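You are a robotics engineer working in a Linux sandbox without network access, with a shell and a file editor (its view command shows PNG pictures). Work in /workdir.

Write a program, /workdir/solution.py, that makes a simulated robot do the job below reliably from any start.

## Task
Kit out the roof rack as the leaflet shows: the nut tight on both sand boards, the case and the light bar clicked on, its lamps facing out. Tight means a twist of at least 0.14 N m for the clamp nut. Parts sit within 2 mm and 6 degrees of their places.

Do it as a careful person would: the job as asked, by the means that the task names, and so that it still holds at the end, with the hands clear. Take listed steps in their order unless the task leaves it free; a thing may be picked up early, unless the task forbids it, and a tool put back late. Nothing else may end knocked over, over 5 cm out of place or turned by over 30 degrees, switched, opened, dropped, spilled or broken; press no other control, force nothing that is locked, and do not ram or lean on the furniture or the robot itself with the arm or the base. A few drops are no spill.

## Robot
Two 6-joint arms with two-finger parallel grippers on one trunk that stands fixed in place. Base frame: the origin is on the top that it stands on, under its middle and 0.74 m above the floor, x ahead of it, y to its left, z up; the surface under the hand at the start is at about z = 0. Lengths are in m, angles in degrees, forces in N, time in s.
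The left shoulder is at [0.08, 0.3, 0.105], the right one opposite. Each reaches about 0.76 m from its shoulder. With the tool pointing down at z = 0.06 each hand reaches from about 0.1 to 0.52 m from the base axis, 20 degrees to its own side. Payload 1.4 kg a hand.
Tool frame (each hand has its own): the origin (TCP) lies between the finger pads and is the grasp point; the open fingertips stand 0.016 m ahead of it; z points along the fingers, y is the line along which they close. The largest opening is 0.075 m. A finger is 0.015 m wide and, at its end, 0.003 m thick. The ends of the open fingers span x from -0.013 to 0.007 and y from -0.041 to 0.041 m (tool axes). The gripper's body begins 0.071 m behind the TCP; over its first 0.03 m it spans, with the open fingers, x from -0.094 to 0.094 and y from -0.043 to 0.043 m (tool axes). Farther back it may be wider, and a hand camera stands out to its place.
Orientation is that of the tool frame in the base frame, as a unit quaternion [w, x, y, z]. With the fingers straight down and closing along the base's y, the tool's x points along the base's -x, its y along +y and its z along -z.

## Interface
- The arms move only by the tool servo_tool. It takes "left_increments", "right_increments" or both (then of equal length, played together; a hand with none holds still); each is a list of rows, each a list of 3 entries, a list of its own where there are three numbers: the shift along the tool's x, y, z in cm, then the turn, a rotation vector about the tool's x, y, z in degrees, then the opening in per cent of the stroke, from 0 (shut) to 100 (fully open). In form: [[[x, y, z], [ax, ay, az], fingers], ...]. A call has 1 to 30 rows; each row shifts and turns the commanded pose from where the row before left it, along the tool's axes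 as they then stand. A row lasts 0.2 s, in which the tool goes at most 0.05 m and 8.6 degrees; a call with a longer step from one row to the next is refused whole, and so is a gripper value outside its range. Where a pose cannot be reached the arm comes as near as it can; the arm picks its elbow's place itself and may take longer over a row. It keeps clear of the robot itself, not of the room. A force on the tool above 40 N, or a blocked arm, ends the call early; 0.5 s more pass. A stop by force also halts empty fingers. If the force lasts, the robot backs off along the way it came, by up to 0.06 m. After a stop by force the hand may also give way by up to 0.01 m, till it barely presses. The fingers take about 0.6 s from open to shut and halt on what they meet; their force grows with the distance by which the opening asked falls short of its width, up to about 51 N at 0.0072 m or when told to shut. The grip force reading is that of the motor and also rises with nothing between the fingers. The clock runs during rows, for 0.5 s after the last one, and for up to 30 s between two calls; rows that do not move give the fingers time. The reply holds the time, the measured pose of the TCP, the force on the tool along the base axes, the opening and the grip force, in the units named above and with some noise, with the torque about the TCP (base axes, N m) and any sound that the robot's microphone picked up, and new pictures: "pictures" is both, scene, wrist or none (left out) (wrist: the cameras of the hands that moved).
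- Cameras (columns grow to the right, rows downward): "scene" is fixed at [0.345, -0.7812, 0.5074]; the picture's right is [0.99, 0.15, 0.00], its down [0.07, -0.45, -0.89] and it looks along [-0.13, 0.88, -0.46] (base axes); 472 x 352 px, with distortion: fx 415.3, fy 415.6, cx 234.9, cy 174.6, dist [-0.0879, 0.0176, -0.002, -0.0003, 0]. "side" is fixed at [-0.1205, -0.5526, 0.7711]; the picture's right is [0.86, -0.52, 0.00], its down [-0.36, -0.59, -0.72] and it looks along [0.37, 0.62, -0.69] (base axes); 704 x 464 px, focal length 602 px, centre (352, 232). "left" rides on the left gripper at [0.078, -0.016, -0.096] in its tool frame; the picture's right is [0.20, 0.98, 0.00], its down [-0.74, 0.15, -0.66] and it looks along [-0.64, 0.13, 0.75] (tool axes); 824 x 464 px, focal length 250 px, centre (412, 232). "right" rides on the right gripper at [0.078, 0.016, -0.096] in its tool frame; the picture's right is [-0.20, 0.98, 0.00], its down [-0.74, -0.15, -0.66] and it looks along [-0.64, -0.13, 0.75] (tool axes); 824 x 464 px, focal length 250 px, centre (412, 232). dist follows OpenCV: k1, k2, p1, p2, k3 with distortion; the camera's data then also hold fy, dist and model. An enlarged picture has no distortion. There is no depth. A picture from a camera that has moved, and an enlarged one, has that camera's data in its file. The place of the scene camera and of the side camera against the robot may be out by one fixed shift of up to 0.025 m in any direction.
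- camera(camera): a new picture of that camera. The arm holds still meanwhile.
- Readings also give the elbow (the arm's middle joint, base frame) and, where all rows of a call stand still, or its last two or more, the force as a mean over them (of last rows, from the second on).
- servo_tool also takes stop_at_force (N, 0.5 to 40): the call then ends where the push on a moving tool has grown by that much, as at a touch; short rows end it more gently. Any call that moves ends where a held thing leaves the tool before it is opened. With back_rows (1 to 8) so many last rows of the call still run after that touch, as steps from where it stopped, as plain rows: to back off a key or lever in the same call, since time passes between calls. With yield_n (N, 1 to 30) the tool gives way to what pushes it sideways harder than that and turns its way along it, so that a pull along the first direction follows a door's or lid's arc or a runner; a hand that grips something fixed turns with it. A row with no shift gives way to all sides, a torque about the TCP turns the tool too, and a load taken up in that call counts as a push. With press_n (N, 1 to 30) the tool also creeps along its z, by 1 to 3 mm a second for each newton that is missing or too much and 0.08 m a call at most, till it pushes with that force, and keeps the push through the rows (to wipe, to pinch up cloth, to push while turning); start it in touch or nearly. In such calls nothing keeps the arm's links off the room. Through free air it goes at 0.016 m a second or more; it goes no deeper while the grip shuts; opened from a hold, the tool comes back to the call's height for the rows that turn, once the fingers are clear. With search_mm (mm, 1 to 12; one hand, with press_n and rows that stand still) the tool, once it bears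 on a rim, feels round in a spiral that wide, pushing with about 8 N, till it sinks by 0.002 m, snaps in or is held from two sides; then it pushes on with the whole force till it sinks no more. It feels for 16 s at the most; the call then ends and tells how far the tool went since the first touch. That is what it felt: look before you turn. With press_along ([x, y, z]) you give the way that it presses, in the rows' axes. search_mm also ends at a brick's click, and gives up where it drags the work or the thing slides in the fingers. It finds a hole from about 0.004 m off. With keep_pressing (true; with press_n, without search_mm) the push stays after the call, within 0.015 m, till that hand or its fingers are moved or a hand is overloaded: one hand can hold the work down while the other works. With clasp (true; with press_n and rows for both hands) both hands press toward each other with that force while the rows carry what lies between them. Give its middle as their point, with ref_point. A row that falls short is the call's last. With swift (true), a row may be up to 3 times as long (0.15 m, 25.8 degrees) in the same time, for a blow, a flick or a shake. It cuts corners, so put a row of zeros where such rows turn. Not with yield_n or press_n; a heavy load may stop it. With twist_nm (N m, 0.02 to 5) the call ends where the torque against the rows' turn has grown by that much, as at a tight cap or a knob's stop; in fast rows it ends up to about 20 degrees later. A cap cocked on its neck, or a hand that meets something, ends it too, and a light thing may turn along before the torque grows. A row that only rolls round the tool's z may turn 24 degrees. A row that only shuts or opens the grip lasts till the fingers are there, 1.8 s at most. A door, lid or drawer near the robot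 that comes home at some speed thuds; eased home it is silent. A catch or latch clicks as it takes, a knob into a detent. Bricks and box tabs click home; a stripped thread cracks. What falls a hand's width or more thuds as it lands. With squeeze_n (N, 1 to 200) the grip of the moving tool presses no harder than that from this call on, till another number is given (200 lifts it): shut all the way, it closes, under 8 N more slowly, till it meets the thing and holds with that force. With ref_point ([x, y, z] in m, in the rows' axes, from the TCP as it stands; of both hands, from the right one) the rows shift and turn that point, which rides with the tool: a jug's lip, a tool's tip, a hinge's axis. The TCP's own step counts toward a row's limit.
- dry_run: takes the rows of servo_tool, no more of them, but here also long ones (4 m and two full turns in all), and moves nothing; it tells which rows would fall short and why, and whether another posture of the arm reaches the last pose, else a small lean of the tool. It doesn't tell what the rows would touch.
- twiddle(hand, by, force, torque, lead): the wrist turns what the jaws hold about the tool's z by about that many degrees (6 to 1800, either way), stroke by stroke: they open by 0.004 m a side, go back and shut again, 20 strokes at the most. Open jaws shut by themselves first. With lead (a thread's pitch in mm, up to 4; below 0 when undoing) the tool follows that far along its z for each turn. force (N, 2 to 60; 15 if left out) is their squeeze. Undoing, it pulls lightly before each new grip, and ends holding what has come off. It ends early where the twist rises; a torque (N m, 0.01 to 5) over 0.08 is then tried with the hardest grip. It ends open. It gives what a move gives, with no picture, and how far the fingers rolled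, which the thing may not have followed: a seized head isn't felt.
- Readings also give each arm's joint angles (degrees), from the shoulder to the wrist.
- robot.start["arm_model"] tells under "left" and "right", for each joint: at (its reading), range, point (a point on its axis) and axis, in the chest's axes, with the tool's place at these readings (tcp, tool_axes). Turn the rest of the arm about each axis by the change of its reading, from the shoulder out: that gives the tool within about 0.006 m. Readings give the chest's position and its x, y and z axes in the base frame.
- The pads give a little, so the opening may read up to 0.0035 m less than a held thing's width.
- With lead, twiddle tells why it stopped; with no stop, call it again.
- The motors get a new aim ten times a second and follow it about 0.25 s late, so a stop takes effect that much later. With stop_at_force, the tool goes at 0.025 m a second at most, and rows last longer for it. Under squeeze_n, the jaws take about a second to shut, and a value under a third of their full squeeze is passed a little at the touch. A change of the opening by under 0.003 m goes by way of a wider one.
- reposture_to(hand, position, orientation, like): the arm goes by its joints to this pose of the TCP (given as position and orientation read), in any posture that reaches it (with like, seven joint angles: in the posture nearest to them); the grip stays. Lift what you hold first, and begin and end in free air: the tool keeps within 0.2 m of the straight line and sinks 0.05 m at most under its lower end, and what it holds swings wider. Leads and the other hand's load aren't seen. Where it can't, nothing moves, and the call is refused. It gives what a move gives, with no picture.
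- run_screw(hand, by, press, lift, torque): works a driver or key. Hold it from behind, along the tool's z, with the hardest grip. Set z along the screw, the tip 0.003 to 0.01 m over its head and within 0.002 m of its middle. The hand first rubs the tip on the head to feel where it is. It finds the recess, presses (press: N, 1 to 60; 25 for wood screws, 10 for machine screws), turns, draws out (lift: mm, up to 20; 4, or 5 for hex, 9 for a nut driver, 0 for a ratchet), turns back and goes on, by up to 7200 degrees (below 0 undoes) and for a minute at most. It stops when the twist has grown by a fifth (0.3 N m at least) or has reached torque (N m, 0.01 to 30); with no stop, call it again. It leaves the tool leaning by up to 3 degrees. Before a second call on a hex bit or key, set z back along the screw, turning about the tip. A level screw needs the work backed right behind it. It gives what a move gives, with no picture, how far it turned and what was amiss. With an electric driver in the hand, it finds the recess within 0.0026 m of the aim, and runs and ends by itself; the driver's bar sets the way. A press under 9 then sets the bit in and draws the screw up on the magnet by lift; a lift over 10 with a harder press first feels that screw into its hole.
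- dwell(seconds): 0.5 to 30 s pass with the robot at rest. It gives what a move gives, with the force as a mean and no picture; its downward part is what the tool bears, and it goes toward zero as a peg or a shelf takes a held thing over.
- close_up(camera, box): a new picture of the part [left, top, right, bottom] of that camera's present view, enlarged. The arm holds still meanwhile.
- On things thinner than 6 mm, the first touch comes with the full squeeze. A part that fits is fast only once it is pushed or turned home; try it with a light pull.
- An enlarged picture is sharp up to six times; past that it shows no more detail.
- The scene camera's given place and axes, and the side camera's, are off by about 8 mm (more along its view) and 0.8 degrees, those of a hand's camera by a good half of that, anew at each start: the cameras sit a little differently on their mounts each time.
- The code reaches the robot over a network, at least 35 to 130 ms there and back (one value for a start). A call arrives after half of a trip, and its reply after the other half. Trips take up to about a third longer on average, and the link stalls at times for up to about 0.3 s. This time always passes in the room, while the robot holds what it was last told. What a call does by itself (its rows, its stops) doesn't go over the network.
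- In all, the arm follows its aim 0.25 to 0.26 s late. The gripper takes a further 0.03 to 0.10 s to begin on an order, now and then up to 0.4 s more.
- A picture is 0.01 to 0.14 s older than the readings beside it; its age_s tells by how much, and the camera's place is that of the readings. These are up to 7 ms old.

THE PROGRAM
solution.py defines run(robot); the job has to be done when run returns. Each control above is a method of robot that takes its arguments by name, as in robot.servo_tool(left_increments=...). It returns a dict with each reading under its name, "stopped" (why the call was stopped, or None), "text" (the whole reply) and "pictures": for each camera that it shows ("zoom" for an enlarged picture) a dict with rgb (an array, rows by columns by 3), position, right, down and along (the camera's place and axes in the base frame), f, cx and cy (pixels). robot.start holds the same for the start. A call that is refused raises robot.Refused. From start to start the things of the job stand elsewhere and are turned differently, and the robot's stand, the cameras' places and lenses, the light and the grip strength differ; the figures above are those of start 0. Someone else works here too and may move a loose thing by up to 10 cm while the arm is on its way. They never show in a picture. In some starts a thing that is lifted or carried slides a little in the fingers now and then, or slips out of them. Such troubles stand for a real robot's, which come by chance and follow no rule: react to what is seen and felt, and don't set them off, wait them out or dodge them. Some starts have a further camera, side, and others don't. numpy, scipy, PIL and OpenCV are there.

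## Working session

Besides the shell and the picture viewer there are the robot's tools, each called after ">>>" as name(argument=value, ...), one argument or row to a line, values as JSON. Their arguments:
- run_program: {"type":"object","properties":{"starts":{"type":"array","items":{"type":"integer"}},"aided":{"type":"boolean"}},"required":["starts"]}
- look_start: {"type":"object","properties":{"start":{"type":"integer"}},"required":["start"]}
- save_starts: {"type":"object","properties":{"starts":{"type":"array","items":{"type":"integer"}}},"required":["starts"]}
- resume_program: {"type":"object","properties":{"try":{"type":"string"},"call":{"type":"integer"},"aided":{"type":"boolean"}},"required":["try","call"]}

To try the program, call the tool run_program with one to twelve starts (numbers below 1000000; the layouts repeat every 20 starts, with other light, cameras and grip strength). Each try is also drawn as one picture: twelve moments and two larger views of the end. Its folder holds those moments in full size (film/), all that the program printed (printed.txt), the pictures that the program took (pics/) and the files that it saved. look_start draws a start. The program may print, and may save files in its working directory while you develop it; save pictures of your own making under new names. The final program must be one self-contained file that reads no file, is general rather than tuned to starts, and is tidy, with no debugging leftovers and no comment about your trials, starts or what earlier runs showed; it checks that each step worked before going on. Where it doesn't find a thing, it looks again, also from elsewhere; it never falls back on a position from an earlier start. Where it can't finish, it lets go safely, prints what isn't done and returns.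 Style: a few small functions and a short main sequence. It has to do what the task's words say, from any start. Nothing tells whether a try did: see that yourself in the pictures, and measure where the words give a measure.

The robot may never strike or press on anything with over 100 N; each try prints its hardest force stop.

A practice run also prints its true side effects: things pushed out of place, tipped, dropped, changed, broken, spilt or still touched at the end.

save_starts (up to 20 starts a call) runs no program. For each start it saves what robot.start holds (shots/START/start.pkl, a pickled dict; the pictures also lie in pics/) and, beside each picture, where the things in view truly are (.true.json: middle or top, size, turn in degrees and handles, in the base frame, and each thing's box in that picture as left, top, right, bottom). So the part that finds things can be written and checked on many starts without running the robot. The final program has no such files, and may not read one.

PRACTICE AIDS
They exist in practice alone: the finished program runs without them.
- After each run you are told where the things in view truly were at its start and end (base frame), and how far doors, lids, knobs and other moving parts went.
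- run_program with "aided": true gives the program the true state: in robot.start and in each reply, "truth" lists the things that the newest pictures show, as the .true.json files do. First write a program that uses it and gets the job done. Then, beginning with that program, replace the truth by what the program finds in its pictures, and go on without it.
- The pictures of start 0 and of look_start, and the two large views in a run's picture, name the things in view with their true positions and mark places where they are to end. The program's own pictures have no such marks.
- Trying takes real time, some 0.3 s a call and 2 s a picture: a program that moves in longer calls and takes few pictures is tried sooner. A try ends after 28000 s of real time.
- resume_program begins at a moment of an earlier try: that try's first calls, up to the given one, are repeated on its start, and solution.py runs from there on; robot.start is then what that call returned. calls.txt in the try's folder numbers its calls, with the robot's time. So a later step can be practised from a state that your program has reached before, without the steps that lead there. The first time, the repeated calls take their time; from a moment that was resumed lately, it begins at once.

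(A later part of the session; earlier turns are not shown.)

```bash
cd /workdir; cat src/a_geom.py src/b_vision.py
```

```text
from collections import namedtuple
from functools import cache, cached_property
from itertools import islice, product, takewhile

import cv2
import numpy as np
from scipy.optimize import least_squares
from scipy.spatial.transform import Rotation

# Lengths are in mm and angles in degrees. A pose is a 4 x 4 matrix.

# ---------------------------------------------------------------- geometry


def pose(shift=(0, 0, 0), turn=(0, 0, 0)):
    T = np.eye(4)
    T[:3, :3], T[:3, 3] = cv2.Rodrigues(np.radians(turn))[0], shift
    return T


def rigid(axes, metres):
    T = np.eye(4)
    T[:3, :3], T[:3, 3] = Rotation.from_matrix(axes).as_matrix(), np.multiply(metres, 1000)
    return T


def upright(x, y, z=0, yaw=0):
    return pose((x, y, z), (0, 0, yaw))


def twist(T):
    """The shift and the turn of a pose, as six numbers."""
    return np.r_[T[:3, 3], np.degrees(Rotation.from_matrix(T[:3, :3]).as_rotvec())]


def inv(T):
    return np.linalg.inv(T)


def apply(T, points):
    return np.asarray(points, float) @ T[:3, :3].T + T[:3, 3]


def unit(v):
    return v / (np.linalg.norm(v, axis=-1, keepdims=True) + 1e-12)


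def dot(a, b):
    return (a * b).sum(-1)


def yaw_of(T):
    return np.degrees(np.arctan2(T[1, 0], T[0, 0]))


def tilt_of(T):
    return np.degrees(np.arccos(np.clip(T[2, 2], -1, 1)))


def levelled(T):
    """The pose with a slight tilt taken out, so that one of its axes is plumb."""
    axis = T[:3, np.abs(T[2, :3]).argmax()]
    turn = np.degrees(np.cross(axis * np.sign(axis[2]), (0, 0, 1)))
    return pose(T[:3, 3], turn) @ pose(-T[:3, 3]) @ T if np.linalg.norm(turn) < 7 else T


def apart(A, B):
    return np.linalg.norm(A[:2, 3] - B[:2, 3])


def off(T, goal):
    """How far a pose is from a goal: sideways, in height, and in its turn."""
    miss = twist(inv(goal) @ T)
    return np.array([np.hypot(*miss[:2]), abs(miss[2]), np.linalg.norm(miss[3:])])


def wrap(angle, period=360):
    return (angle + period / 2) % period - period / 2


def rect(w, l, z, x=0, y=0):
    return np.array([(x + i * w / 2, y + j * l / 2, z) for i, j in ((-1, -1), (1, -1), (1, 1), (-1, 1))])


def panel(w, low, high, x, y):
    return np.array([(x - w / 2, y, low), (x + w / 2, y, low), (x + w / 2, y, high), (x - w / 2, y, high)])


def circle(d, z, x=0, y=0, n=24):
    a = np.arange(n) * 2 * np.pi / n
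    r = d / (1 + np.cos(np.pi / n))
    return np.c_[x + r * np.cos(a), y + r * np.sin(a), np.full(n, z)]


# ------------------------------------------------------------ shape models

# A tone tells how the logarithm of red, green and blue rises into a surface.
LIGHT, DARK = (.4, .4, .4), (-.4, -.4, -.4)
RED, GREEN, BLUE, YELLOW = (1, -.5, -.5), (-1, 2, -1), (-1, 0, 1), (1, 1, -2)
ANY = (0, 0, 0)


class Shape:
    """Convex solids, which hide things, and points along the edges that a camera can find."""

    def __init__(self, spacing=2.0):
        self.spacing = spacing
        self.solids, self.rings, self.rows = [], [], np.zeros((0, 17))

    def edge(self, a, b, face, other, tone, radius=0, owner=-1):
        n = max(1, int(np.linalg.norm(b - a) / self.spacing + .37))
        points = a + np.outer((np.arange(n) + .5) / n, b - a)
        rest = np.r_[unit(b - a), face, other, tone, radius, owner]
        self.rows = np.vstack([self.rows, np.c_[points, np.tile(rest, (n, 1))]])

    def solid(self, rings, tone=None, radius=0):
        """A solid through a stack of rings, grown by a radius; with a tone, its outline is sought."""
        rings = np.array(rings, float)
        middle, after = rings.mean((0, 1)), np.roll(rings, -1, 1)
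        sides = unit(np.cross(after[1:] - rings[:-1], rings[1:] - after[:-1]))
        sides *= np.sign(dot(sides, rings[1:] - middle))[..., None]
        caps = [unit(np.cross(r, np.roll(r, -1, 0)).sum(0)) for r in (rings[0], rings[-1])]
        caps = [c * np.sign(c @ (r[0] - middle)) for c, r in zip(caps, (rings[0], rings[-1]))]
        bands = [np.broadcast_to(caps[0], sides[0].shape), *sides, np.broadcast_to(caps[1], sides[0].shape)]
        for i, j in np.ndindex(rings.shape[:2]) if tone else ():
            style = tone, radius, len(self.solids)
            self.edge(rings[i, j], after[i, j], bands[i][j], bands[i + 1][j], *style)
            if i:
                self.edge(rings[i - 1, j], rings[i, j], bands[i][j - 1], bands[i][j], *style)
        normals, corners = np.vstack([*sides, caps]), rings.reshape(-1, 3)
        self.solids.append((normals, (normals @ corners.T).max(1) + radius, tone))
        self.rings.append(rings + radius * np.sign(rings - middle))
        return self

    def box(self, w, l, low, high, tone=None, radius=0, x=0, y=0):
        w, l = w - 2 * radius, l - 2 * radius
        return self.solid([rect(w, l, low + radius, x, y), rect(w, l, high - radius, x, y)], tone, radius)

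    def post(self, d, low, high, tone=None, x=0, y=0, n=24):
        return self.solid([circle(d, low, x, y, n), circle(d, high, x, y, n)], tone)

    def patch(self, ring, tone, face=(0, 0, 1)):
        """The border of a flat patch on a face."""
        for a, b in zip(ring, np.roll(ring, -1, 0)):
            out = unit(np.cross(b - a, face))
            self.edge(a, b, face, out * np.sign(out @ (a - ring.mean(0))), tone)
        return self

    def hoop(self, d, z, way, tone):
        """The upper (way 1) or lower (way -1) border of a band round a post."""
        ring = circle(d, z)
        for a, b in zip(ring, np.roll(ring, -1, 0)):
            self.edge(a, b, unit((a + b) * (1, 1, 0)), (0, 0, way), tone)
        return self

    @cached_property
    def skin(self):
        """Points all over the sides of the solids."""
        points = []
        for rings in self.rings:
            step = max(6, np.ptp(rings) / 14)
            for low, high in zip(rings, rings[1:]):
                for ring in np.linspace(low, high, 2 + int(np.abs(high - low).max() / step)):
                    points += [np.linspace(a, b, 1 + int(np.abs(b - a).max() / step), endpoint=False)
                               for a, b in zip(ring, np.roll(ring, -1, 0))]
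        return np.vstack(points)

    @cached_property
    def bounds(self):
        corners = np.vstack([rings.reshape(-1, 3) for rings in self.rings])
        return np.array([corners.min(0), corners.max(0)])

    @cached_property
    def crate(self):
        """One solid round the whole shape."""
        return np.vstack([-np.eye(3), np.eye(3)]), np.r_[-self.bounds[0], self.bounds[1]], None

    def lying(self, turn):
        """The pose in which the shape lies on z = 0 after a turn, with its middle over the origin."""
        skin = apply(pose(turn=turn), self.skin)
        return pose(-np.r_[skin.mean(0)[:2], skin[:, 2].min()], turn)

    def distances(self, points, most=40):
        """How near the points come to each of the solids; below zero inside."""
        points = points[((points > self.bounds[0] - most) & (points < self.bounds[1] + most)).all(1)]
        return [(points @ normals.T - offsets).max(1).min(initial=most) for normals, offsets, _ in self.solids]

    def distance(self, points):
        return min(self.distances(points))


def entry(solid, eye, points, margin=0):
    """Where the rays from the eye enter a solid, as a share of the way to the points."""
    normals, offsets, _ = solid
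    rate = normals @ (points - eye).T
    share = (offsets + margin - normals @ eye)[:, None] / np.where(rate == 0, 1e-9, rate)
    enter, leave = np.where(rate < 0, share, 0).max(0), np.where(rate < 0, np.inf, share).min(0)
    return np.where(enter < leave, enter, np.inf)


# ------------------------------------------------------------------ vision

CELL = 2
TABLE_GRID = np.stack(np.broadcast_arrays(*np.ogrid[-130:680:CELL, -660:660:CELL], 15.), -1)
Fit = namedtuple("Fit", "pose share support seen")


class View:
    """A picture, the pose of its camera, and the shapes (with poses) that may hide things in it.

    In a lenient view an edge of the wrong tone counts too, though for less."""

    def __init__(self, picture, camera, screens=(), lenient=False):
        self.rgb = cv2.GaussianBlur(picture["rgb"].astype(np.float32), (0, 0), .6)
        self.log = np.log(self.rgb + 10)
        self.f, self.centre = float(picture["f"]), np.array([picture["cx"], picture["cy"]]) - .5
        self.size = np.array(self.rgb.shape[1::-1])
        self.camera, self.screens, self.lenient, self.slopes = camera, list(screens), lenient, {}

    def pixels(self, points):
        c = apply(inv(self.camera), points)
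        return c[..., :2] / np.maximum(c[..., 2:], 1) * self.f + self.centre

    def shows(self, pixels, border=3):
        return ((pixels > border) & (pixels < self.size - 1 - border)).all(-1)

    def hidden(self, points, margin=1.5, tones=None):
        """Which points lie behind a screen or, if their tone is red, in front of a red one."""
        hidden = np.zeros(len(points), bool)
        for shape, T in self.screens:
            eye, local = apply(inv(T), self.camera[:3, 3]), apply(inv(T), points)
            near = np.flatnonzero(np.isfinite(entry(shape.crate, eye, local, margin)))
            for solid in shape.solids if len(near) else ():
                hidden[near] |= entry(solid, eye, local[near], margin) < 1
                if tones is not None and solid[2] == RED:
                    hidden |= np.isfinite(entry(solid, eye, local)) & np.equal(tones, RED).all(-1)
        return hidden

    def median(self, levels, points):
        return np.median(cv2.remap(levels, np.float32([self.pixels(points)]), None, cv2.INTER_LINEAR))

    def relief(self, points):
        """How much the brightness changes at the points."""
        return self.median(np.linalg.norm(self.slope(LIGHT, 1), axis=2), points)

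    def slope(self, tone, blur):
        """The way in which a tone rises across the blurred picture; a sharp rise counts little more than a clear one."""
        if (tone, blur) not in self.slopes:
            level = cv2.GaussianBlur(self.log @ np.float32(tone if any(tone) else LIGHT), (0, 0), blur)
            down, right = np.gradient(level * 2.5 * blur)
            self.slopes[tone, blur] = np.dstack([right, down]) / (np.hypot(right, down) + .2)[..., None]
        return self.slopes[tone, blur]

    def from_above(self, grid=TABLE_GRID):
        """The picture laid out on a grid, and the cells that it shows well."""
        pixels, coarse = self.pixels(grid), grid[1::3, 1::3]
        shown = self.shows(pixels[1::3, 1::3], 6) & (unit(coarse - self.camera[:3, 3])[..., 2] < -.5)
        shown[shown] = ~self.hidden(coarse[shown], 4, RED)
        plan = cv2.remap(self.log, np.float32(pixels), None, cv2.INTER_LINEAR, borderMode=cv2.BORDER_REPLICATE)
        return plan, shown.repeat(3, 0).repeat(3, 1)


def blobs(plan, shown, tone, width, count):
    """The table's spots, narrower than the width, that stand out most in a tone: each as a pose along its length."""
    level, window = cv2.GaussianBlur(plan @ np.float32(tone), (0, 0), 1), np.ones((width // CELL | 1,) * 2)
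    rise = np.where(shown, level - cv2.dilate(cv2.erode(np.where(shown, level, 99), window), window), 0)
    for _ in range(count):
        peak = rise.argmax()
        if rise.flat[peak] < .15:
            return
        labels = cv2.connectedComponents(np.uint8(rise > .6 * rise.flat[peak]))[1]
        blob = labels == labels.flat[peak]
        rise[cv2.dilate(np.uint8(blob), np.ones((9, 9))) > 0] = 0
        (x, y), sides, yaw = cv2.minAreaRect(np.float32(TABLE_GRID[blob][:, :2]))
        yield upright(x, y, 0, yaw + 90 * (sides[1] > sides[0])), max(sides) + CELL


def strips(votes, length, width, count):
    """The table's spots at which a rectangle covers the most votes: each as a pose along its length."""
    levels, cells = [], TABLE_GRID[:61, :61] - TABLE_GRID[30, 30]
    for yaw in range(0, 180, 10):
        inside = (np.abs(apply(upright(0, 0, 0, -yaw), cells)[..., :2]) < (length / 2, width / 2)).all(-1)
        levels.append(cv2.filter2D(np.float32(votes), -1, inside / inside.sum()))
    level, yaws = np.max(levels, 0), 10 * np.argmax(levels, 0)
    for _ in range(count):
        x, y, _ = TABLE_GRID.reshape(-1, 3)[level.argmax()]
        if level.max() > .25:
            yield upright(x, y, 0, yaws.flat[level.argmax()])
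        level[np.hypot(TABLE_GRID[..., 0] - x, TABLE_GRID[..., 1] - y) < 25] = 0


def rounds(plan, shown, radii, count):
    """The table's spots round which edges run at each of the radii."""
    slope = (np.dstack(np.gradient(plan.mean(2))) @ (1, 1j)) ** 2
    slope /= np.abs(slope) + .0015
    ray, level = np.indices((15, 15)).transpose(1, 2, 0) @ (CELL, CELL * 1j) - CELL * (7 + 7j), shown
    for radius in radii:
        band = np.exp(-.5 * (np.abs(ray) - radius) ** 2)
        ring = band / band.sum() * np.exp(2j * np.angle(ray))
        level = np.minimum(level, cv2.filter2D(slope.real, -1, ring.real) + cv2.filter2D(slope.imag, -1, ring.imag))
    for _ in range(count):
        x, y, _ = TABLE_GRID.reshape(-1, 3)[level.argmax()]
        level[np.hypot(TABLE_GRID[..., 0] - x, TABLE_GRID[..., 1] - y) < 15] = 0
        yield upright(x, y)


class Outline:
    """The points of a shape's edges that a view shows with the shape at pose T."""

    def __init__(self, view, shape, T):
        eye, rows = apply(inv(T), view.camera[:3, 3]), shape.rows
        front, other = (dot(rows[:, :3] - eye, rows[:, k:k + 3]) < 0 for k in (6, 9))
        index = np.flatnonzero(np.where(rows[:, 16] < 0, front, front != other))
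        point, along, face, other, tone, radius, owner = np.split(rows[index], [3, 6, 9, 12, 15, 16], 1)
        across = np.cross(along, unit(point - eye))
        out = unit(across) * np.sign(dot(across, other + face * (owner >= 0)))[:, None]
        point = point + radius * out
        probe = point + .5 * np.where(owner < 0, face, out)
        keep = np.ones(len(point), bool)
        for i, solid in enumerate(shape.solids):
            share = entry(solid, eye, probe)
            alike = (owner[:, 0] >= 0) & (solid[2] is None or (tone == solid[2]).all(1))
            keep &= (owner[:, 0] == i) | (share > 1) & ~(alike & np.isfinite(share))
        whole = keep.sum()
        keep &= view.shows(view.pixels(apply(T, point))) & ~view.hidden(apply(T, probe), tones=tone)
        self.view, self.index, self.tone, self.seen = view, index[keep], tone[keep], keep.sum() / max(whole, 1)
        self.point, self.out = apply(T, point[keep]), out[keep] @ T[:3, :3].T
        flat = self.out @ view.camera[:3, :2]
        self.pixel, self.normal = view.pixels(self.point), unit(flat)
        self.gain = view.f / apply(inv(view.camera), self.point)[:, 2] / np.linalg.norm(flat, axis=1)
        self.weight = np.linalg.norm(across[keep], axis=1) ** 2

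    def slopes(self, frame):
        """How far each point moves along its normal, in pixels, with shifts and turns in a frame."""
        point, out = apply(inv(frame), self.point), self.out @ frame[:3, :3]
        return self.gain[:, None] * np.c_[out, np.radians(np.cross(point, out))]

    def crossings(self, reach):
        """Along each point's normal: the offsets of the picture's edges, and how well each suits."""
        steps, side = np.arange(-reach - 2, reach + 3), self.normal[:, ::-1] * (1, -1)
        grid = self.pixel[:, None] + steps[:, None] * self.normal[:, None]
        rgb = np.mean([cv2.remap(self.view.rgb, np.float32(grid + k * side[:, None]), None, cv2.INTER_LINEAR,
                                 borderMode=cv2.BORDER_REPLICATE) for k in (-1.5, 0, 1.5)], 0)
        sharp = np.linalg.norm(rgb[:, 2:] - rgb[:, :-2], axis=2)
        before, here, after = sharp[:, :-2], sharp[:, 1:-1], sharp[:, 2:]
        rise = np.log(rgb[:, :-4] + 10) - np.log(rgb[:, 4:] + 10)
        step, contrast = dot(rise, self.tone[:, None]), np.abs(rise).mean(2) * 2
        step = np.where(self.tone.any(1)[:, None], np.maximum(step, np.minimum(contrast, .13 * self.view.lenient)), contrast)
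        suit = np.maximum(step - .04, 0) / (np.abs(step) + .2) * ((here >= before) & (here > after))
        return steps[2:-2] + np.clip((after - before) / (4 * here - 2 * before - 2 * after + 1e-6), -.5, .5), suit


def search(view, shape, T, spread, frame, tries=400):
    """Of many poses spread round T in a frame, the one whose outline best follows the blurred picture."""
    line = Outline(view, shape, T)
    if len(line.point) < 8:
        return T, 0
    few = np.arange(0, len(line.point), 1 + len(line.point) // 120)
    points, tones, normals, weights = apply(inv(frame), line.point[few]), line.tone[few], line.normal[few], line.weight[few]
    span = min(np.median(np.linalg.norm(line.slopes(frame) * spread, axis=1)) / 2.5, np.ptp(line.pixel) / 8)
    random, best, sight = np.random.default_rng(0), np.zeros((1, 6)), inv(view.camera) @ frame
    for shrink in (1, .4, .15):
        moves = np.vstack([best, best[random.integers(len(best), size=tries)]
                           + random.normal(size=(tries, 6)) * spread * shrink])
        turns = sight[:3, :3] @ Rotation.from_rotvec(np.radians(moves[:, 3:])).as_matrix()
        x, y, z = np.float32(turns.swapaxes(0, 1) @ points.T + apply(sight, moves[:, :3]).T[..., None])
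        u, v = (c * (view.f / np.maximum(z, 1)) + float(centre) for c, centre in zip((x, y), view.centre))
        blur, score = 2 ** round(np.log2(np.clip(span * shrink ** .6, 1, 8))), 0
        for tone in {tuple(t) for t in tones}:
            own = (tones == tone).all(1)
            slope = cv2.remap(view.slope(tone, blur), u[:, own], v[:, own], cv2.INTER_NEAREST)
            step = -slope[..., 0] * normals[own, 0] - slope[..., 1] * normals[own, 1]
            score = score + (step if any(tone) else np.abs(step)) @ weights[own]
        score = score / weights.sum() - .004 * ((moves / spread) ** 2).sum(1)
        best = moves[np.argsort(-score)[:8]]
    return frame @ pose(best[0, :3], best[0, 3:]) @ inv(frame) @ T, score.max()


def refine(view, shape, T, prior, spread, frame, reaches=(8, 4, 2)):
    """Fits a pose to a view's edges, held to the prior by its spread in a frame.

    The fit tells the share of the seen outline that lies on fitting edges, how many points do, and how much is seen."""
    firmness = np.diag(1 / np.square(spread))
    for reach in reaches:
        line = Outline(view, shape, T)
        if len(line.point) < 8:
            return Fit(T, 0, 0, 0)
        J, (offsets, suit) = line.slopes(frame), line.crossings(reach + 1)
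        move, strayed, each = np.zeros(6), twist(inv(frame) @ T @ inv(prior) @ frame), np.arange(len(J))
        for width in reach * np.array([.8, .6, .45, .35, .3]):
            misses = offsets - (J @ move)[:, None]
            best = (suit * np.exp(-.5 * (misses / (width + .5)) ** 2)).argmax(1)
            miss, found = misses[each, best], suit[each, best]
            w = line.weight * found / (1 + (miss / width) ** 2) ** 2 / (1 + width ** 2)
            move += np.linalg.solve(J.T * w @ J + firmness, J.T @ (w * miss) - firmness @ (strayed + move))
        T = frame @ pose(move[:3], move[3:]) @ inv(frame) @ T
    support = line.weight @ ((np.abs(miss) < np.maximum(1.2, line.gain / 4)) & (found > .15))
    return Fit(T, support / line.weight.sum(), support, line.seen)


def match(view, shape, guesses, spread, frame=None, tries=1000, restarts=0):
    """The best fit of a shape near any of the guesses; the spread counts in a frame, or about the guess.

    While no fit is good, it starts again from scattered poses."""
    starts, random, spread = [], np.random.default_rng(0), np.array(spread)
    for guess in guesses:
        about = upright(*guess[:3, 3]) if frame is None else frame
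        starts.append((*search(view, shape, guess, spread, about, tries), guess, about))
    starts.sort(key=lambda start: -start[1])
    best = max((refine(view, shape, T, guess, spread, about) for T, _, guess, about in starts[:3]), key=evidence)
    for k in range(restarts):
        _, _, guess, about = starts[k % len(starts)]
        if k < len(starts):
            fit = refine(view, shape, guess, guess, spread, about, (4, 3, 2))
        elif best.share < max(.93 - k / 60, .76):
            T = about @ pose(*(random.normal(size=6) * spread * min(k / 20, 1.3)).reshape(2, 3)) @ inv(about) @ guess
            T = search(view, shape, T, spread / 4, about, 100)[0] if k % 2 else T
            fit = refine(view, shape, T, guess, spread, about, (12, 6, 3, 2))
        best = max(best, fit, key=evidence)
    return best


def evidence(fit):
    """The points on fitting edges less those that are not."""
    return fit.support * (2 - 1 / max(fit.share, .01))
```

```bash
cd /workdir; cat src/c_models.py src/e_scene.py
```

```text
# ------------------------------------------------------- the robot's shapes


@cache
def fingers(width):
    shape = Shape()
    for side in (1, -1):
        rings = [[(x, side * (width / 2 + y), z) for x, y in ((6, inner), (6, outer), (back, thin), (back, inner))]
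                 for z, back, inner, outer, thin in ((15.7, -6, 0, 2.8, 2), (-10.2, -28.7, .75, 7.4, 3),
                                                     (-71, -84.3, 4.8, 32.9, 6))]
        shape.solid(rings[:2], DARK).solid(rings[1:], DARK)
    shape.rows = shape.rows[shape.rows[:, 2] > -40]
    return shape.box(100, 100, -130, -71, x=-25)


WRIST = (Shape().box(110, 92, -101, -68, x=-39).box(10, 92, -70, -56, x=-89).post(165, -240, -135, x=-44, n=12)
         .solid([rect(30, 60, -92, 77), rect(44, 60, -120, 82)]))
TRUNK = (Shape().post(100, 0, 40, n=12).post(76, 0, 100, n=12).solid([circle(50, 90, n=8), circle(56, 500, -150, n=8)])
         .solid([circle(84, 0, 60, 300, 12), circle(112, 150, 60, 300, 12)])
         .solid([circle(84, 0, 60, -300, 12), circle(112, 150, 60, -300, 12)]))

# -------------------------------------------------------- the job's shapes
# The rack's frame: on the table under the stud, with y towards the light bar and x across the deck.

DECK = 30
WELLS = (24.2, 42.2, -8, -114), (24.2, 42.2, 36, -114), (39.2, 51.2, 78, -56)
RING = 90, -118
PEGS = (77.8, 3.2), (77.8, 47.3), (0, 91.8), (84.2, 91.8)


def rack_shape(slats):
    shape = Shape(2.5)
    for w, l, x, y in WELLS:
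        shape.patch(rect(w, l, 39.6, x, y), LIGHT).patch(rect(w - 6.2, l - 6.2, 38, x, y), DARK)
        shape.box(w, l, DECK, 37.5, x=x, y=y)
    shape.patch(circle(21.4, 41.5, *RING), LIGHT).patch(circle(14.7, 39.9, *RING), DARK)
    shape.post(21.5, DECK, 38, None, *RING, 8)
    for y, top, spot in ((-38, 48, 2.6), (0, 57, 4.1), (38, 48, 2.6)):
        shape.patch(rect(23.8, 11.9, 34, 0, y), LIGHT).box(25, 13, DECK, 33.9, y=y)
        shape.patch(circle(spot, top, 0, y, 8), LIGHT).post(7, 34, top - 1, y=y, n=8)
    for x, y in PEGS:
        shape.patch(circle(3.2, 33.8, x, y, 8), LIGHT)
    for x, y in product((-34.1, 118), (-156.2, 116.2)):
        shape.patch(circle(6.8, 10.3, x, y, 12), BLUE)
    shape.spacing = 8
    for x in 42 + 11.39 * np.arange(-6, 7) if slats else ():
        for side in (1, -1):
            ends = np.array([(x + 1.22 * side, y, 29.4) for y in (-135, 95)])
            shape.edge(*ends, (0, 0, 1), (side, 0, 0), DARK)
    shape.spacing = 4
    shape.box(163.6, 254, 25.7, 28.5, DARK, x=42, y=-19.3).box(175.3, 288.2, .4, 8.3, YELLOW, x=41.9, y=-20)
    shape.box(150, 240, 8, 26, x=42, y=-20).box(162, 5, 38, 43, x=42, y=-143.5)
    return shape.box(5, 215, 38, 43, x=-36.5, y=-38).box(5, 215, 38, 43, x=120.5, y=-38)


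def board_shape():
    shape = Shape().box(112, 32, .6, 5.6, RED, .5)
    for x, (z, side) in product((-38, 0, 38), ((5.55, 1), (.65, -1))):
        shape.patch(circle(7, z, x, 0, 12), DARK, (0, 0, side))
    return shape


def nut_shape():
    shape = Shape(1.5).solid([circle(19.55, .6), circle(19.55, 11.2)], ANY)
    return shape.patch(circle(18.8, 12), ANY).patch(circle(8.7, 12, n=16), ANY)


def bar_shape():
    """Its glossy ends mirror the table, so its length is taken from its top and its stripe."""
    shape = Shape(3).box(127.6, 15.5, 0, 20.2, DARK)
    shape.patch(rect(128, 15, 20.2), DARK).patch(rect(122.2, 5.25, 20.9, 0, 5.7), YELLOW)
    y, z, along, owner = shape.rows[:, [1, 2, 3, 16]].T
    lengthwise = (np.abs(along) > .9) & ((owner == 0) & ((y < 0) | (z < 1)) | (z > 20.5))
    ends = shape.rows[(np.abs(along) < .1) & (owner < 0)]
    shape.rows = np.vstack([shape.rows[lengthwise], ends, ends[ends[:, 2] > 20.5].repeat(4, 0)])
    return shape.box(122, 2, 6, 17, y=8)


def case_shape():
    shape = Shape().box(70.1, 44.1, 0, 22, YELLOW, .8).box(71.9, 45.8, 22, 30.5, YELLOW, 2.7)
    for x, y in product((-20, 20), (-23, 23)):
        shape.patch(panel(6, 15.4, 27.6, x, y), DARK, (0, np.sign(y), 0))
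    return shape


def cool_box_shape():
    shape = Shape(1.5).box(43.7, 31.3, .2, 27, BLUE, 1.8).box(45, 33, 25.4, 32.3, LIGHT, 2)
    for x, y in product((-11, 11), (-16.7, 16.7)):
        shape.patch(panel(5.9, 20.1, 28.4, x, y), DARK, (0, np.sign(y), 0))
    return shape


def can_shape(tone):
    side = (-15.75, 1.4), (15.75, 1.4), (15.75, 33.3), (7.15, 38.7), (-15.75, 38.7)
    shape = Shape(1.5).solid([[(x, y, z) for x, z in side] for y in (-6.9, 6.9)], tone, 1.4)
    cap = [apply(pose((14.9, 0, 40.9), (0, 33, 0)), circle(6.8, z, n=16)) for z in (-4.7, 0)]
    return shape.box(22, 15, 39, 47.5, x=-5).solid(cap, DARK)


def extinguisher_shape():
    shape = Shape(1.5).solid([circle(d, z) for d, z in ((13, 0), (14, .7), (14, 30.1), (12.2, 34), (6, 36.5))], RED)
    shape.rows = shape.rows[np.abs(shape.rows[:, 2] - 20) > 7.5]
    shape.hoop(14, 14.2, 1, RED).hoop(14, 25.9, -1, RED).post(5.6, 35, 41.5, n=8)
    return shape.box(9.7, 2.2, 43.2, 44.6, DARK, x=2)


def leaflet_shape():
    face = np.array([(0, -210, 1), (0, 210, 1), (134, 210, 265), (134, -210, 265)])
    shape = Shape(8).solid([rect(190, 416, 0, 97), rect(2, 416, 260, 135)])
    return shape.patch(face, LIGHT, unit(np.array([-265, 0, 134])))


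RACK_ROUGH, RACK, LEAFLET = rack_shape(False), rack_shape(True), leaflet_shape()
BOARD_REST = Shape().box(136, 64, -14, -11).box(8, 64, -11, 0, x=-21).box(8, 64, -11, 0, x=21)
Grip = namedtuple("Grip", "yaws width height along merit roll", defaults=(0, 0, 0))
ANY_WAY, SIDES, ENDS = range(0, 360, 30), (0, 180), (90, 270)


class Part:
    """A part of the kit. In its own frame it stands on z = 0 with its length along x.

    place: its pose on the rack; turns: the yaws at which it looks the same; entry: how far above its place it
    meets its mount; grips: the ways to hold it, with the height of the fingertips and their place along it;
    squeeze: the force to hold it with; thread: how far above its place it rests before it is screwed down."""

    def __init__(self, name, shape, tones, place, turns, entry, grips, squeeze=30, clicks=False, thread=0):
        self.name, self.shape, self.tones, self.place, self.turns = name, shape, tones, upright(*place), turns
        self.entry, self.grips, self.squeeze, self.clicks, self.thread = entry, grips, squeeze, clicks, thread
        self.size, self.over = np.ptp(shape.bounds, axis=0), shape.bounds[1, 2] - grips[0].height + 7
        self.doubts = (0,) if len(turns) > 1 else (0, 180) if self.size[0] > 25 else range(0, 360, 15)
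        self.stands, self.upended = [np.eye(4)], []
        self.sides = [shape.lying((turn, 0, 0)) for turn in (90, -90) if self.size[2] > .9 * self.size[1]]
        self.pose, self.done, self.fallen = None, False, False
        self.mistaken, self.used, self.looks, self.searches, self.misses = [], [], 0, 0, 0

    @property
    def places(self):
        return [self.place @ upright(0, 0, 0, turn) for turn in self.turns]

    @property
    def rests(self):
        """The ways in which it may lie: once it may have fallen, also on its sides."""
        return self.stands + self.sides if self.fallen else self.stands

    @property
    def leans(self):
        """The angles at which the hand may lean against its z."""
        steep = (60, 75, 90, 105, 120) if tilt_of(self.pose) > 30 else ()
        return 0, 12, 22, 30, 34, 38, 43, 46, *steep

    @property
    def summit(self):
        """A pose over its middle, as high as it reaches."""
        skin = apply(self.pose, self.shape.skin)
        return upright(*skin.mean(0)[:2], skin[:, 2].max())

    def hints(self, plan, shown):
        """Where it may be in a picture from above: at blobs of its tones."""
        length, width, height = self.size
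        return [at for tone in self.tones for at, extent in blobs(plan, shown, tone, int(width + height + 12), 3)
                if .4 * length < extent < 1.3 * length + 2 * height]

    def confirmed(self, view, at):
        """The pose of a fitting outline, if what lies within it is the part; else None."""
        return at


class Board(Part):
    """A sand board: it lies on a rest at first, and its studded face belongs on top."""

    STUDS = np.vstack([circle(3.2, 5.7, x, y, 8) for x in np.linspace(-50, 50, 14) for y in (-12, -6.5, 6.5, 12)])
    OVER = pose((0, 0, 6.2), (180, 0, 0))

    def __init__(self, name, z):
        shallow = [Grip(SIDES, 31.7, 1.5, x, -abs(x) / 10, roll) for x in (0, -19, 19, -45, 45) for roll in (0, 180)]
        super().__init__(name, board_shape(), [RED], (0, 0, z, 90), SIDES, 57 - z, [Grip(SIDES, 31.7, -3, 0, 10), *shallow])
        self.stands, self.sides = [upright(0, 0, 14), np.eye(4)], [self.shape.lying((90, 0, 0))]
        self.upended = [pose((-56, 0, 0), (0, -65, 0)) @ upright(56, 0, 0, turn) for turn in SIDES]

    def hints(self, plan, shown):
        orange = shown * np.sign(plan @ np.float32(RED) - .6)
        return [*super().hints(plan, shown), *(strips(orange, 112, 32, 3) if self.fallen else ())]

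    def confirmed(self, view, at):
        if not self.fallen:
            return at
        at = at if apply(inv(at), view.camera[:3, 3])[2] > 0 else at @ self.OVER
        if view.median(view.log @ np.float32(RED), apply(at, self.STUDS)) > .55:
            return at if view.relief(apply(at, self.STUDS)) > .14 else at @ self.OVER
        return None


class Nut(Part):
    """The clamp nut: a grey ring."""

    def __init__(self):
        super().__init__("clamp nut", nut_shape(), [], (0, 0, 46, 0), ANY_WAY, 11, [Grip(ANY_WAY, 19.5, 3)], thread=5.5)

    def hints(self, plan, shown):
        return rounds(plan, shown, (9.5, 4.3), 6 if self.fallen else 4)

    def confirmed(self, view, at):
        return at if view.median(view.log @ np.float32(YELLOW), apply(at, circle(14, 12))) < .9 else None


def kit():
    """The parts in the leaflet's order."""
    can_grips = [Grip(SIDES, 16.6, 20), Grip(ENDS, 34.3, 20, merit=-1), Grip(ENDS, 34.3, 28, merit=-2)]
    return [
        Board("first sand board", 34), Board("second sand board", 40), Nut(),
        Part("light bar", bar_shape(), [YELLOW, DARK], (42.1, 91.9, DECK, 0), (0,), 5, [Grip(SIDES, 16, 9)], 30, True),
        Part("cargo case", case_shape(), [YELLOW], (77.8, 25.2, DECK, 90), SIDES, 5, [Grip(SIDES, 45.8, 13)], 14, True),
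        Part("cool box", cool_box_shape(), [BLUE, LIGHT], (78, -56, DECK, 90), SIDES, 10,
             [Grip(SIDES, 33, 16), Grip(ENDS, 45, 16, merit=-1)], 14),
        Part("green jerry can", can_shape(GREEN), [GREEN], (36, -114, DECK, 90), (0,), 10, can_grips, 20),
        Part("red jerry can", can_shape(RED), [RED], (-8, -114, DECK, 90), (0,), 10, can_grips, 20),
        Part("extinguisher", extinguisher_shape(), [RED], (*RING, DECK, -90), (0,), 12, [Grip(ANY_WAY, 14, 18)], 20)]


# --------------------------------------------------------------- the scene

ARM_ERROR = np.array([.7, .7, .7, 2.5, 2.5, 2.5])


class Scene:
    """What is known of the table: the rack, the leaflets and the parts."""

    def __init__(self, arms):
        self.arms, self.parts = arms, kit()
        self.rack, self.leaflets, self.board_rest, self.sightings, self.room = None, [], [], [], 0

    def things(self, but=None):
        """The shapes that stand on the table, with their poses."""
        things = [(part.shape, part.pose) for part in self.parts if part.pose is not None]
        things += [(BOARD_REST, board.pose) for board in self.parts[:2]
                   if board.pose is not None and 4 < board.pose[2, 3] < 22 and tilt_of(board.pose) < 5]
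        things += [(LEAFLET, T) for T in self.leaflets] + [(TRUNK, np.eye(4))]
        things += [(RACK, self.rack)] if self.rack is not None else []
        return [thing for thing in things if thing[0] is not but]

    def arms_near(self, T):
        return sorted(self.arms, key=lambda arm: np.linalg.norm(T[:2, 3] - arm.base))

    def find_rack(self, shots):
        """Takes the darkest area of the deck's size for the rack, and fits it in each picture."""
        if self.rack is None:
            dark = 0
            for plan, shown in (shot.view(self.things()).from_above() for shot in shots):
                dark += shown * np.sign(np.percentile(plan.mean(2)[shown], 80) - .55 - plan.mean(2))
            deck = cv2.blur(np.clip(dark, -1, 1), (252 // CELL, 162 // CELL)) - (TABLE_GRID[..., 0] < 120)
            guess = upright(*TABLE_GRID.reshape(-1, 3)[deck.argmax(), :2] - (42, -20))
        else:
            guess = self.rack
        for shot in shots:
            guesses = [guess @ upright(0, 0, 0, yaw) for yaw in (0, -8, 8)]
            view, frame = shot.view(self.things(RACK)), upright(*shot.tool[:3, 3])
            fit = match(view, RACK_ROUGH, guesses, (9, 9, 6, 2.5, 2.5, 4), frame, 1500)
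            if fit.share > .7 and fit.support > 200:
                self.sightings.append((shot.arm, shot.joints, inv(shot.tool) @ fit.pose))
        if self.sightings:
            self.calibrate(guess)

    def calibrate(self, guess):
        """Fits the rack's place and the joints' offsets to all sightings of the rack."""
        def misfit(x):
            rack, offsets = upright(*x[:2], 0, x[2]), dict(zip(self.arms, x[3:].reshape(2, 6)))
            misses = [twist(inv(arm.forward(joints + offsets[arm])[0]) @ rack @ inv(seen)) / (1.5, 1.5, 1.5, .5, .5, .5)
                      for arm, joints, seen in self.sightings]
            return np.r_[np.ravel(misses), x[3:] / np.tile(ARM_ERROR, 2)]

        x = least_squares(misfit, np.r_[guess[:2, 3], yaw_of(guess), np.zeros(12)], loss="soft_l1", f_scale=2).x
        self.rack = upright(*x[:2], 0, x[2])
        for arm, offsets in zip(self.arms, x[3:].reshape(2, 6)):
            arm.offsets = offsets

    def find_leaflets(self, shots):
        """Fits leaning sheets along the back of the table."""
        guesses = [self.rack @ upright(215, y) for y in range(-150, 800, 90)]
        fits = [match(view, LEAFLET, guesses, (20, 35, 3, 1, 1, 4), tries=500)
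                for view in (shot.view([(RACK, self.rack)]) for shot in shots)]
        for fit in sorted(fits, key=evidence, reverse=True):
            if evidence(fit) > 20 and all(apart(fit.pose, other) > 380 for other in self.leaflets):
                self.leaflets.append(upright(*fit.pose[:2, 3], 0, yaw_of(fit.pose)))

    def ground(self, points):
        """The height of the deck or the table under the points."""
        return DECK * (np.abs(apply(inv(self.rack), points)[..., :2] - (42, -20)) < (84, 129)).all(-1)

    def spot(self, shots, parts):
        """Gives each of the parts the best of its fits in the pictures, and notes where the table is bare."""
        fits, grid = {part: [] for part in parts}, TABLE_GRID.copy()
        if any(part.fallen for part in parts):
            grid[..., 2] += self.ground(grid)
        for part in parts:
            part.pose = None
        for shot in shots:
            view = shot.view(self.things())
            plan, shown = view.from_above(grid)
            edges = cv2.morphologyEx(cv2.medianBlur(plan, 5), cv2.MORPH_GRADIENT, np.ones((3, 3))).max(2) > .2
            self.room = np.maximum(self.room, CELL * cv2.distanceTransform(np.uint8(shown & ~edges), cv2.DIST_L2, 3))
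            for part in parts:
                fits[part] += [fit for at in part.hints(plan, shown) if (fit := self.fit(part, view, at))]
        for part in parts:
            for fit in sorted(fits[part], key=evidence, reverse=True):
                if self.vacant(part, fit.pose) and all(apart(fit.pose, T) > 20 for T in part.mistaken):
                    part.pose = fit.pose
                    break

    def fit(self, part, view, at):
        """A part's fit near a hint, if it is a fair one. A fallen part may lean on something."""
        ground, length = self.ground(at[:3, 3]), part.size[0]
        yaws = range(0, 360 // len(part.turns), 180 if length > 100 else 45) if length > 25 or part.fallen else [0]
        guesses = [at @ upright(0, 0, ground * 1.1, yaw) @ rest for rest in part.rests for yaw in yaws]
        spread, restarts = ((7, 7, 5, 10, 10, 14), 40) if ground or part.fallen else ((7, 7, 2, 1, 1, 14), 0)
        fit = match(view, part.shape, guesses, spread, tries=300, restarts=restarts)
        at = part.confirmed(view, fit.pose) if fit.share > .78 and fit.seen > .45 else None
        return None if at is None else fit._replace(pose=at)

    def bare_spots(self, part, rest, near):
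        """Poses at which a part has room to rest, and to come down on its foot, the nearest first."""
        cells = TABLE_GRID[::18, ::18][self.room[::18, ::18] > 25]
        spots = [upright(x, y, 0, yaw) for x, y, _ in cells for yaw in range(0, 360, 60)
                 if 150 < x < 480 and abs(y) < 560 and all(np.hypot(*arm.base - (x, y)) > 190 for arm in self.arms)]
        things = self.things(part.shape) + self.board_rest
        for spot in sorted(spots, key=lambda spot: apart(spot, near)):
            skin = apply(spot, np.vstack([part.shape.skin, apply(rest, part.shape.skin)]))
            room = self.room[tuple(((skin - TABLE_GRID[0, 0])[:, :2] // CELL).astype(int).T)].min()
            if room > 12 and all(shape.distance(apply(inv(T), skin)) > 15 for shape, T in things):
                yield spot @ rest

    def vacant(self, part, at):
        """Whether nothing is at a pose that could be taken for the part: another part, or a piece of the rack."""
        ends = apply(at, part.shape.bounds.mean(0) + np.outer((-1, 0, 1), (max(part.size[0] / 2 - 16, 0), 0, 0)))
        others = [other for other in self.parts if other is not part and other.pose is not None]
        gaps = [max(other.shape.distance(apply(inv(other.pose), [end])) for end in ends) - (.5 if other.done else 10)
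                for other in others]
        return (ends[1, 2] > self.ground(ends[1]) - 8 and min(gaps, default=1) > 0
                and (part.tones or apart(at, self.rack @ upright(*RING)) > 20))
```

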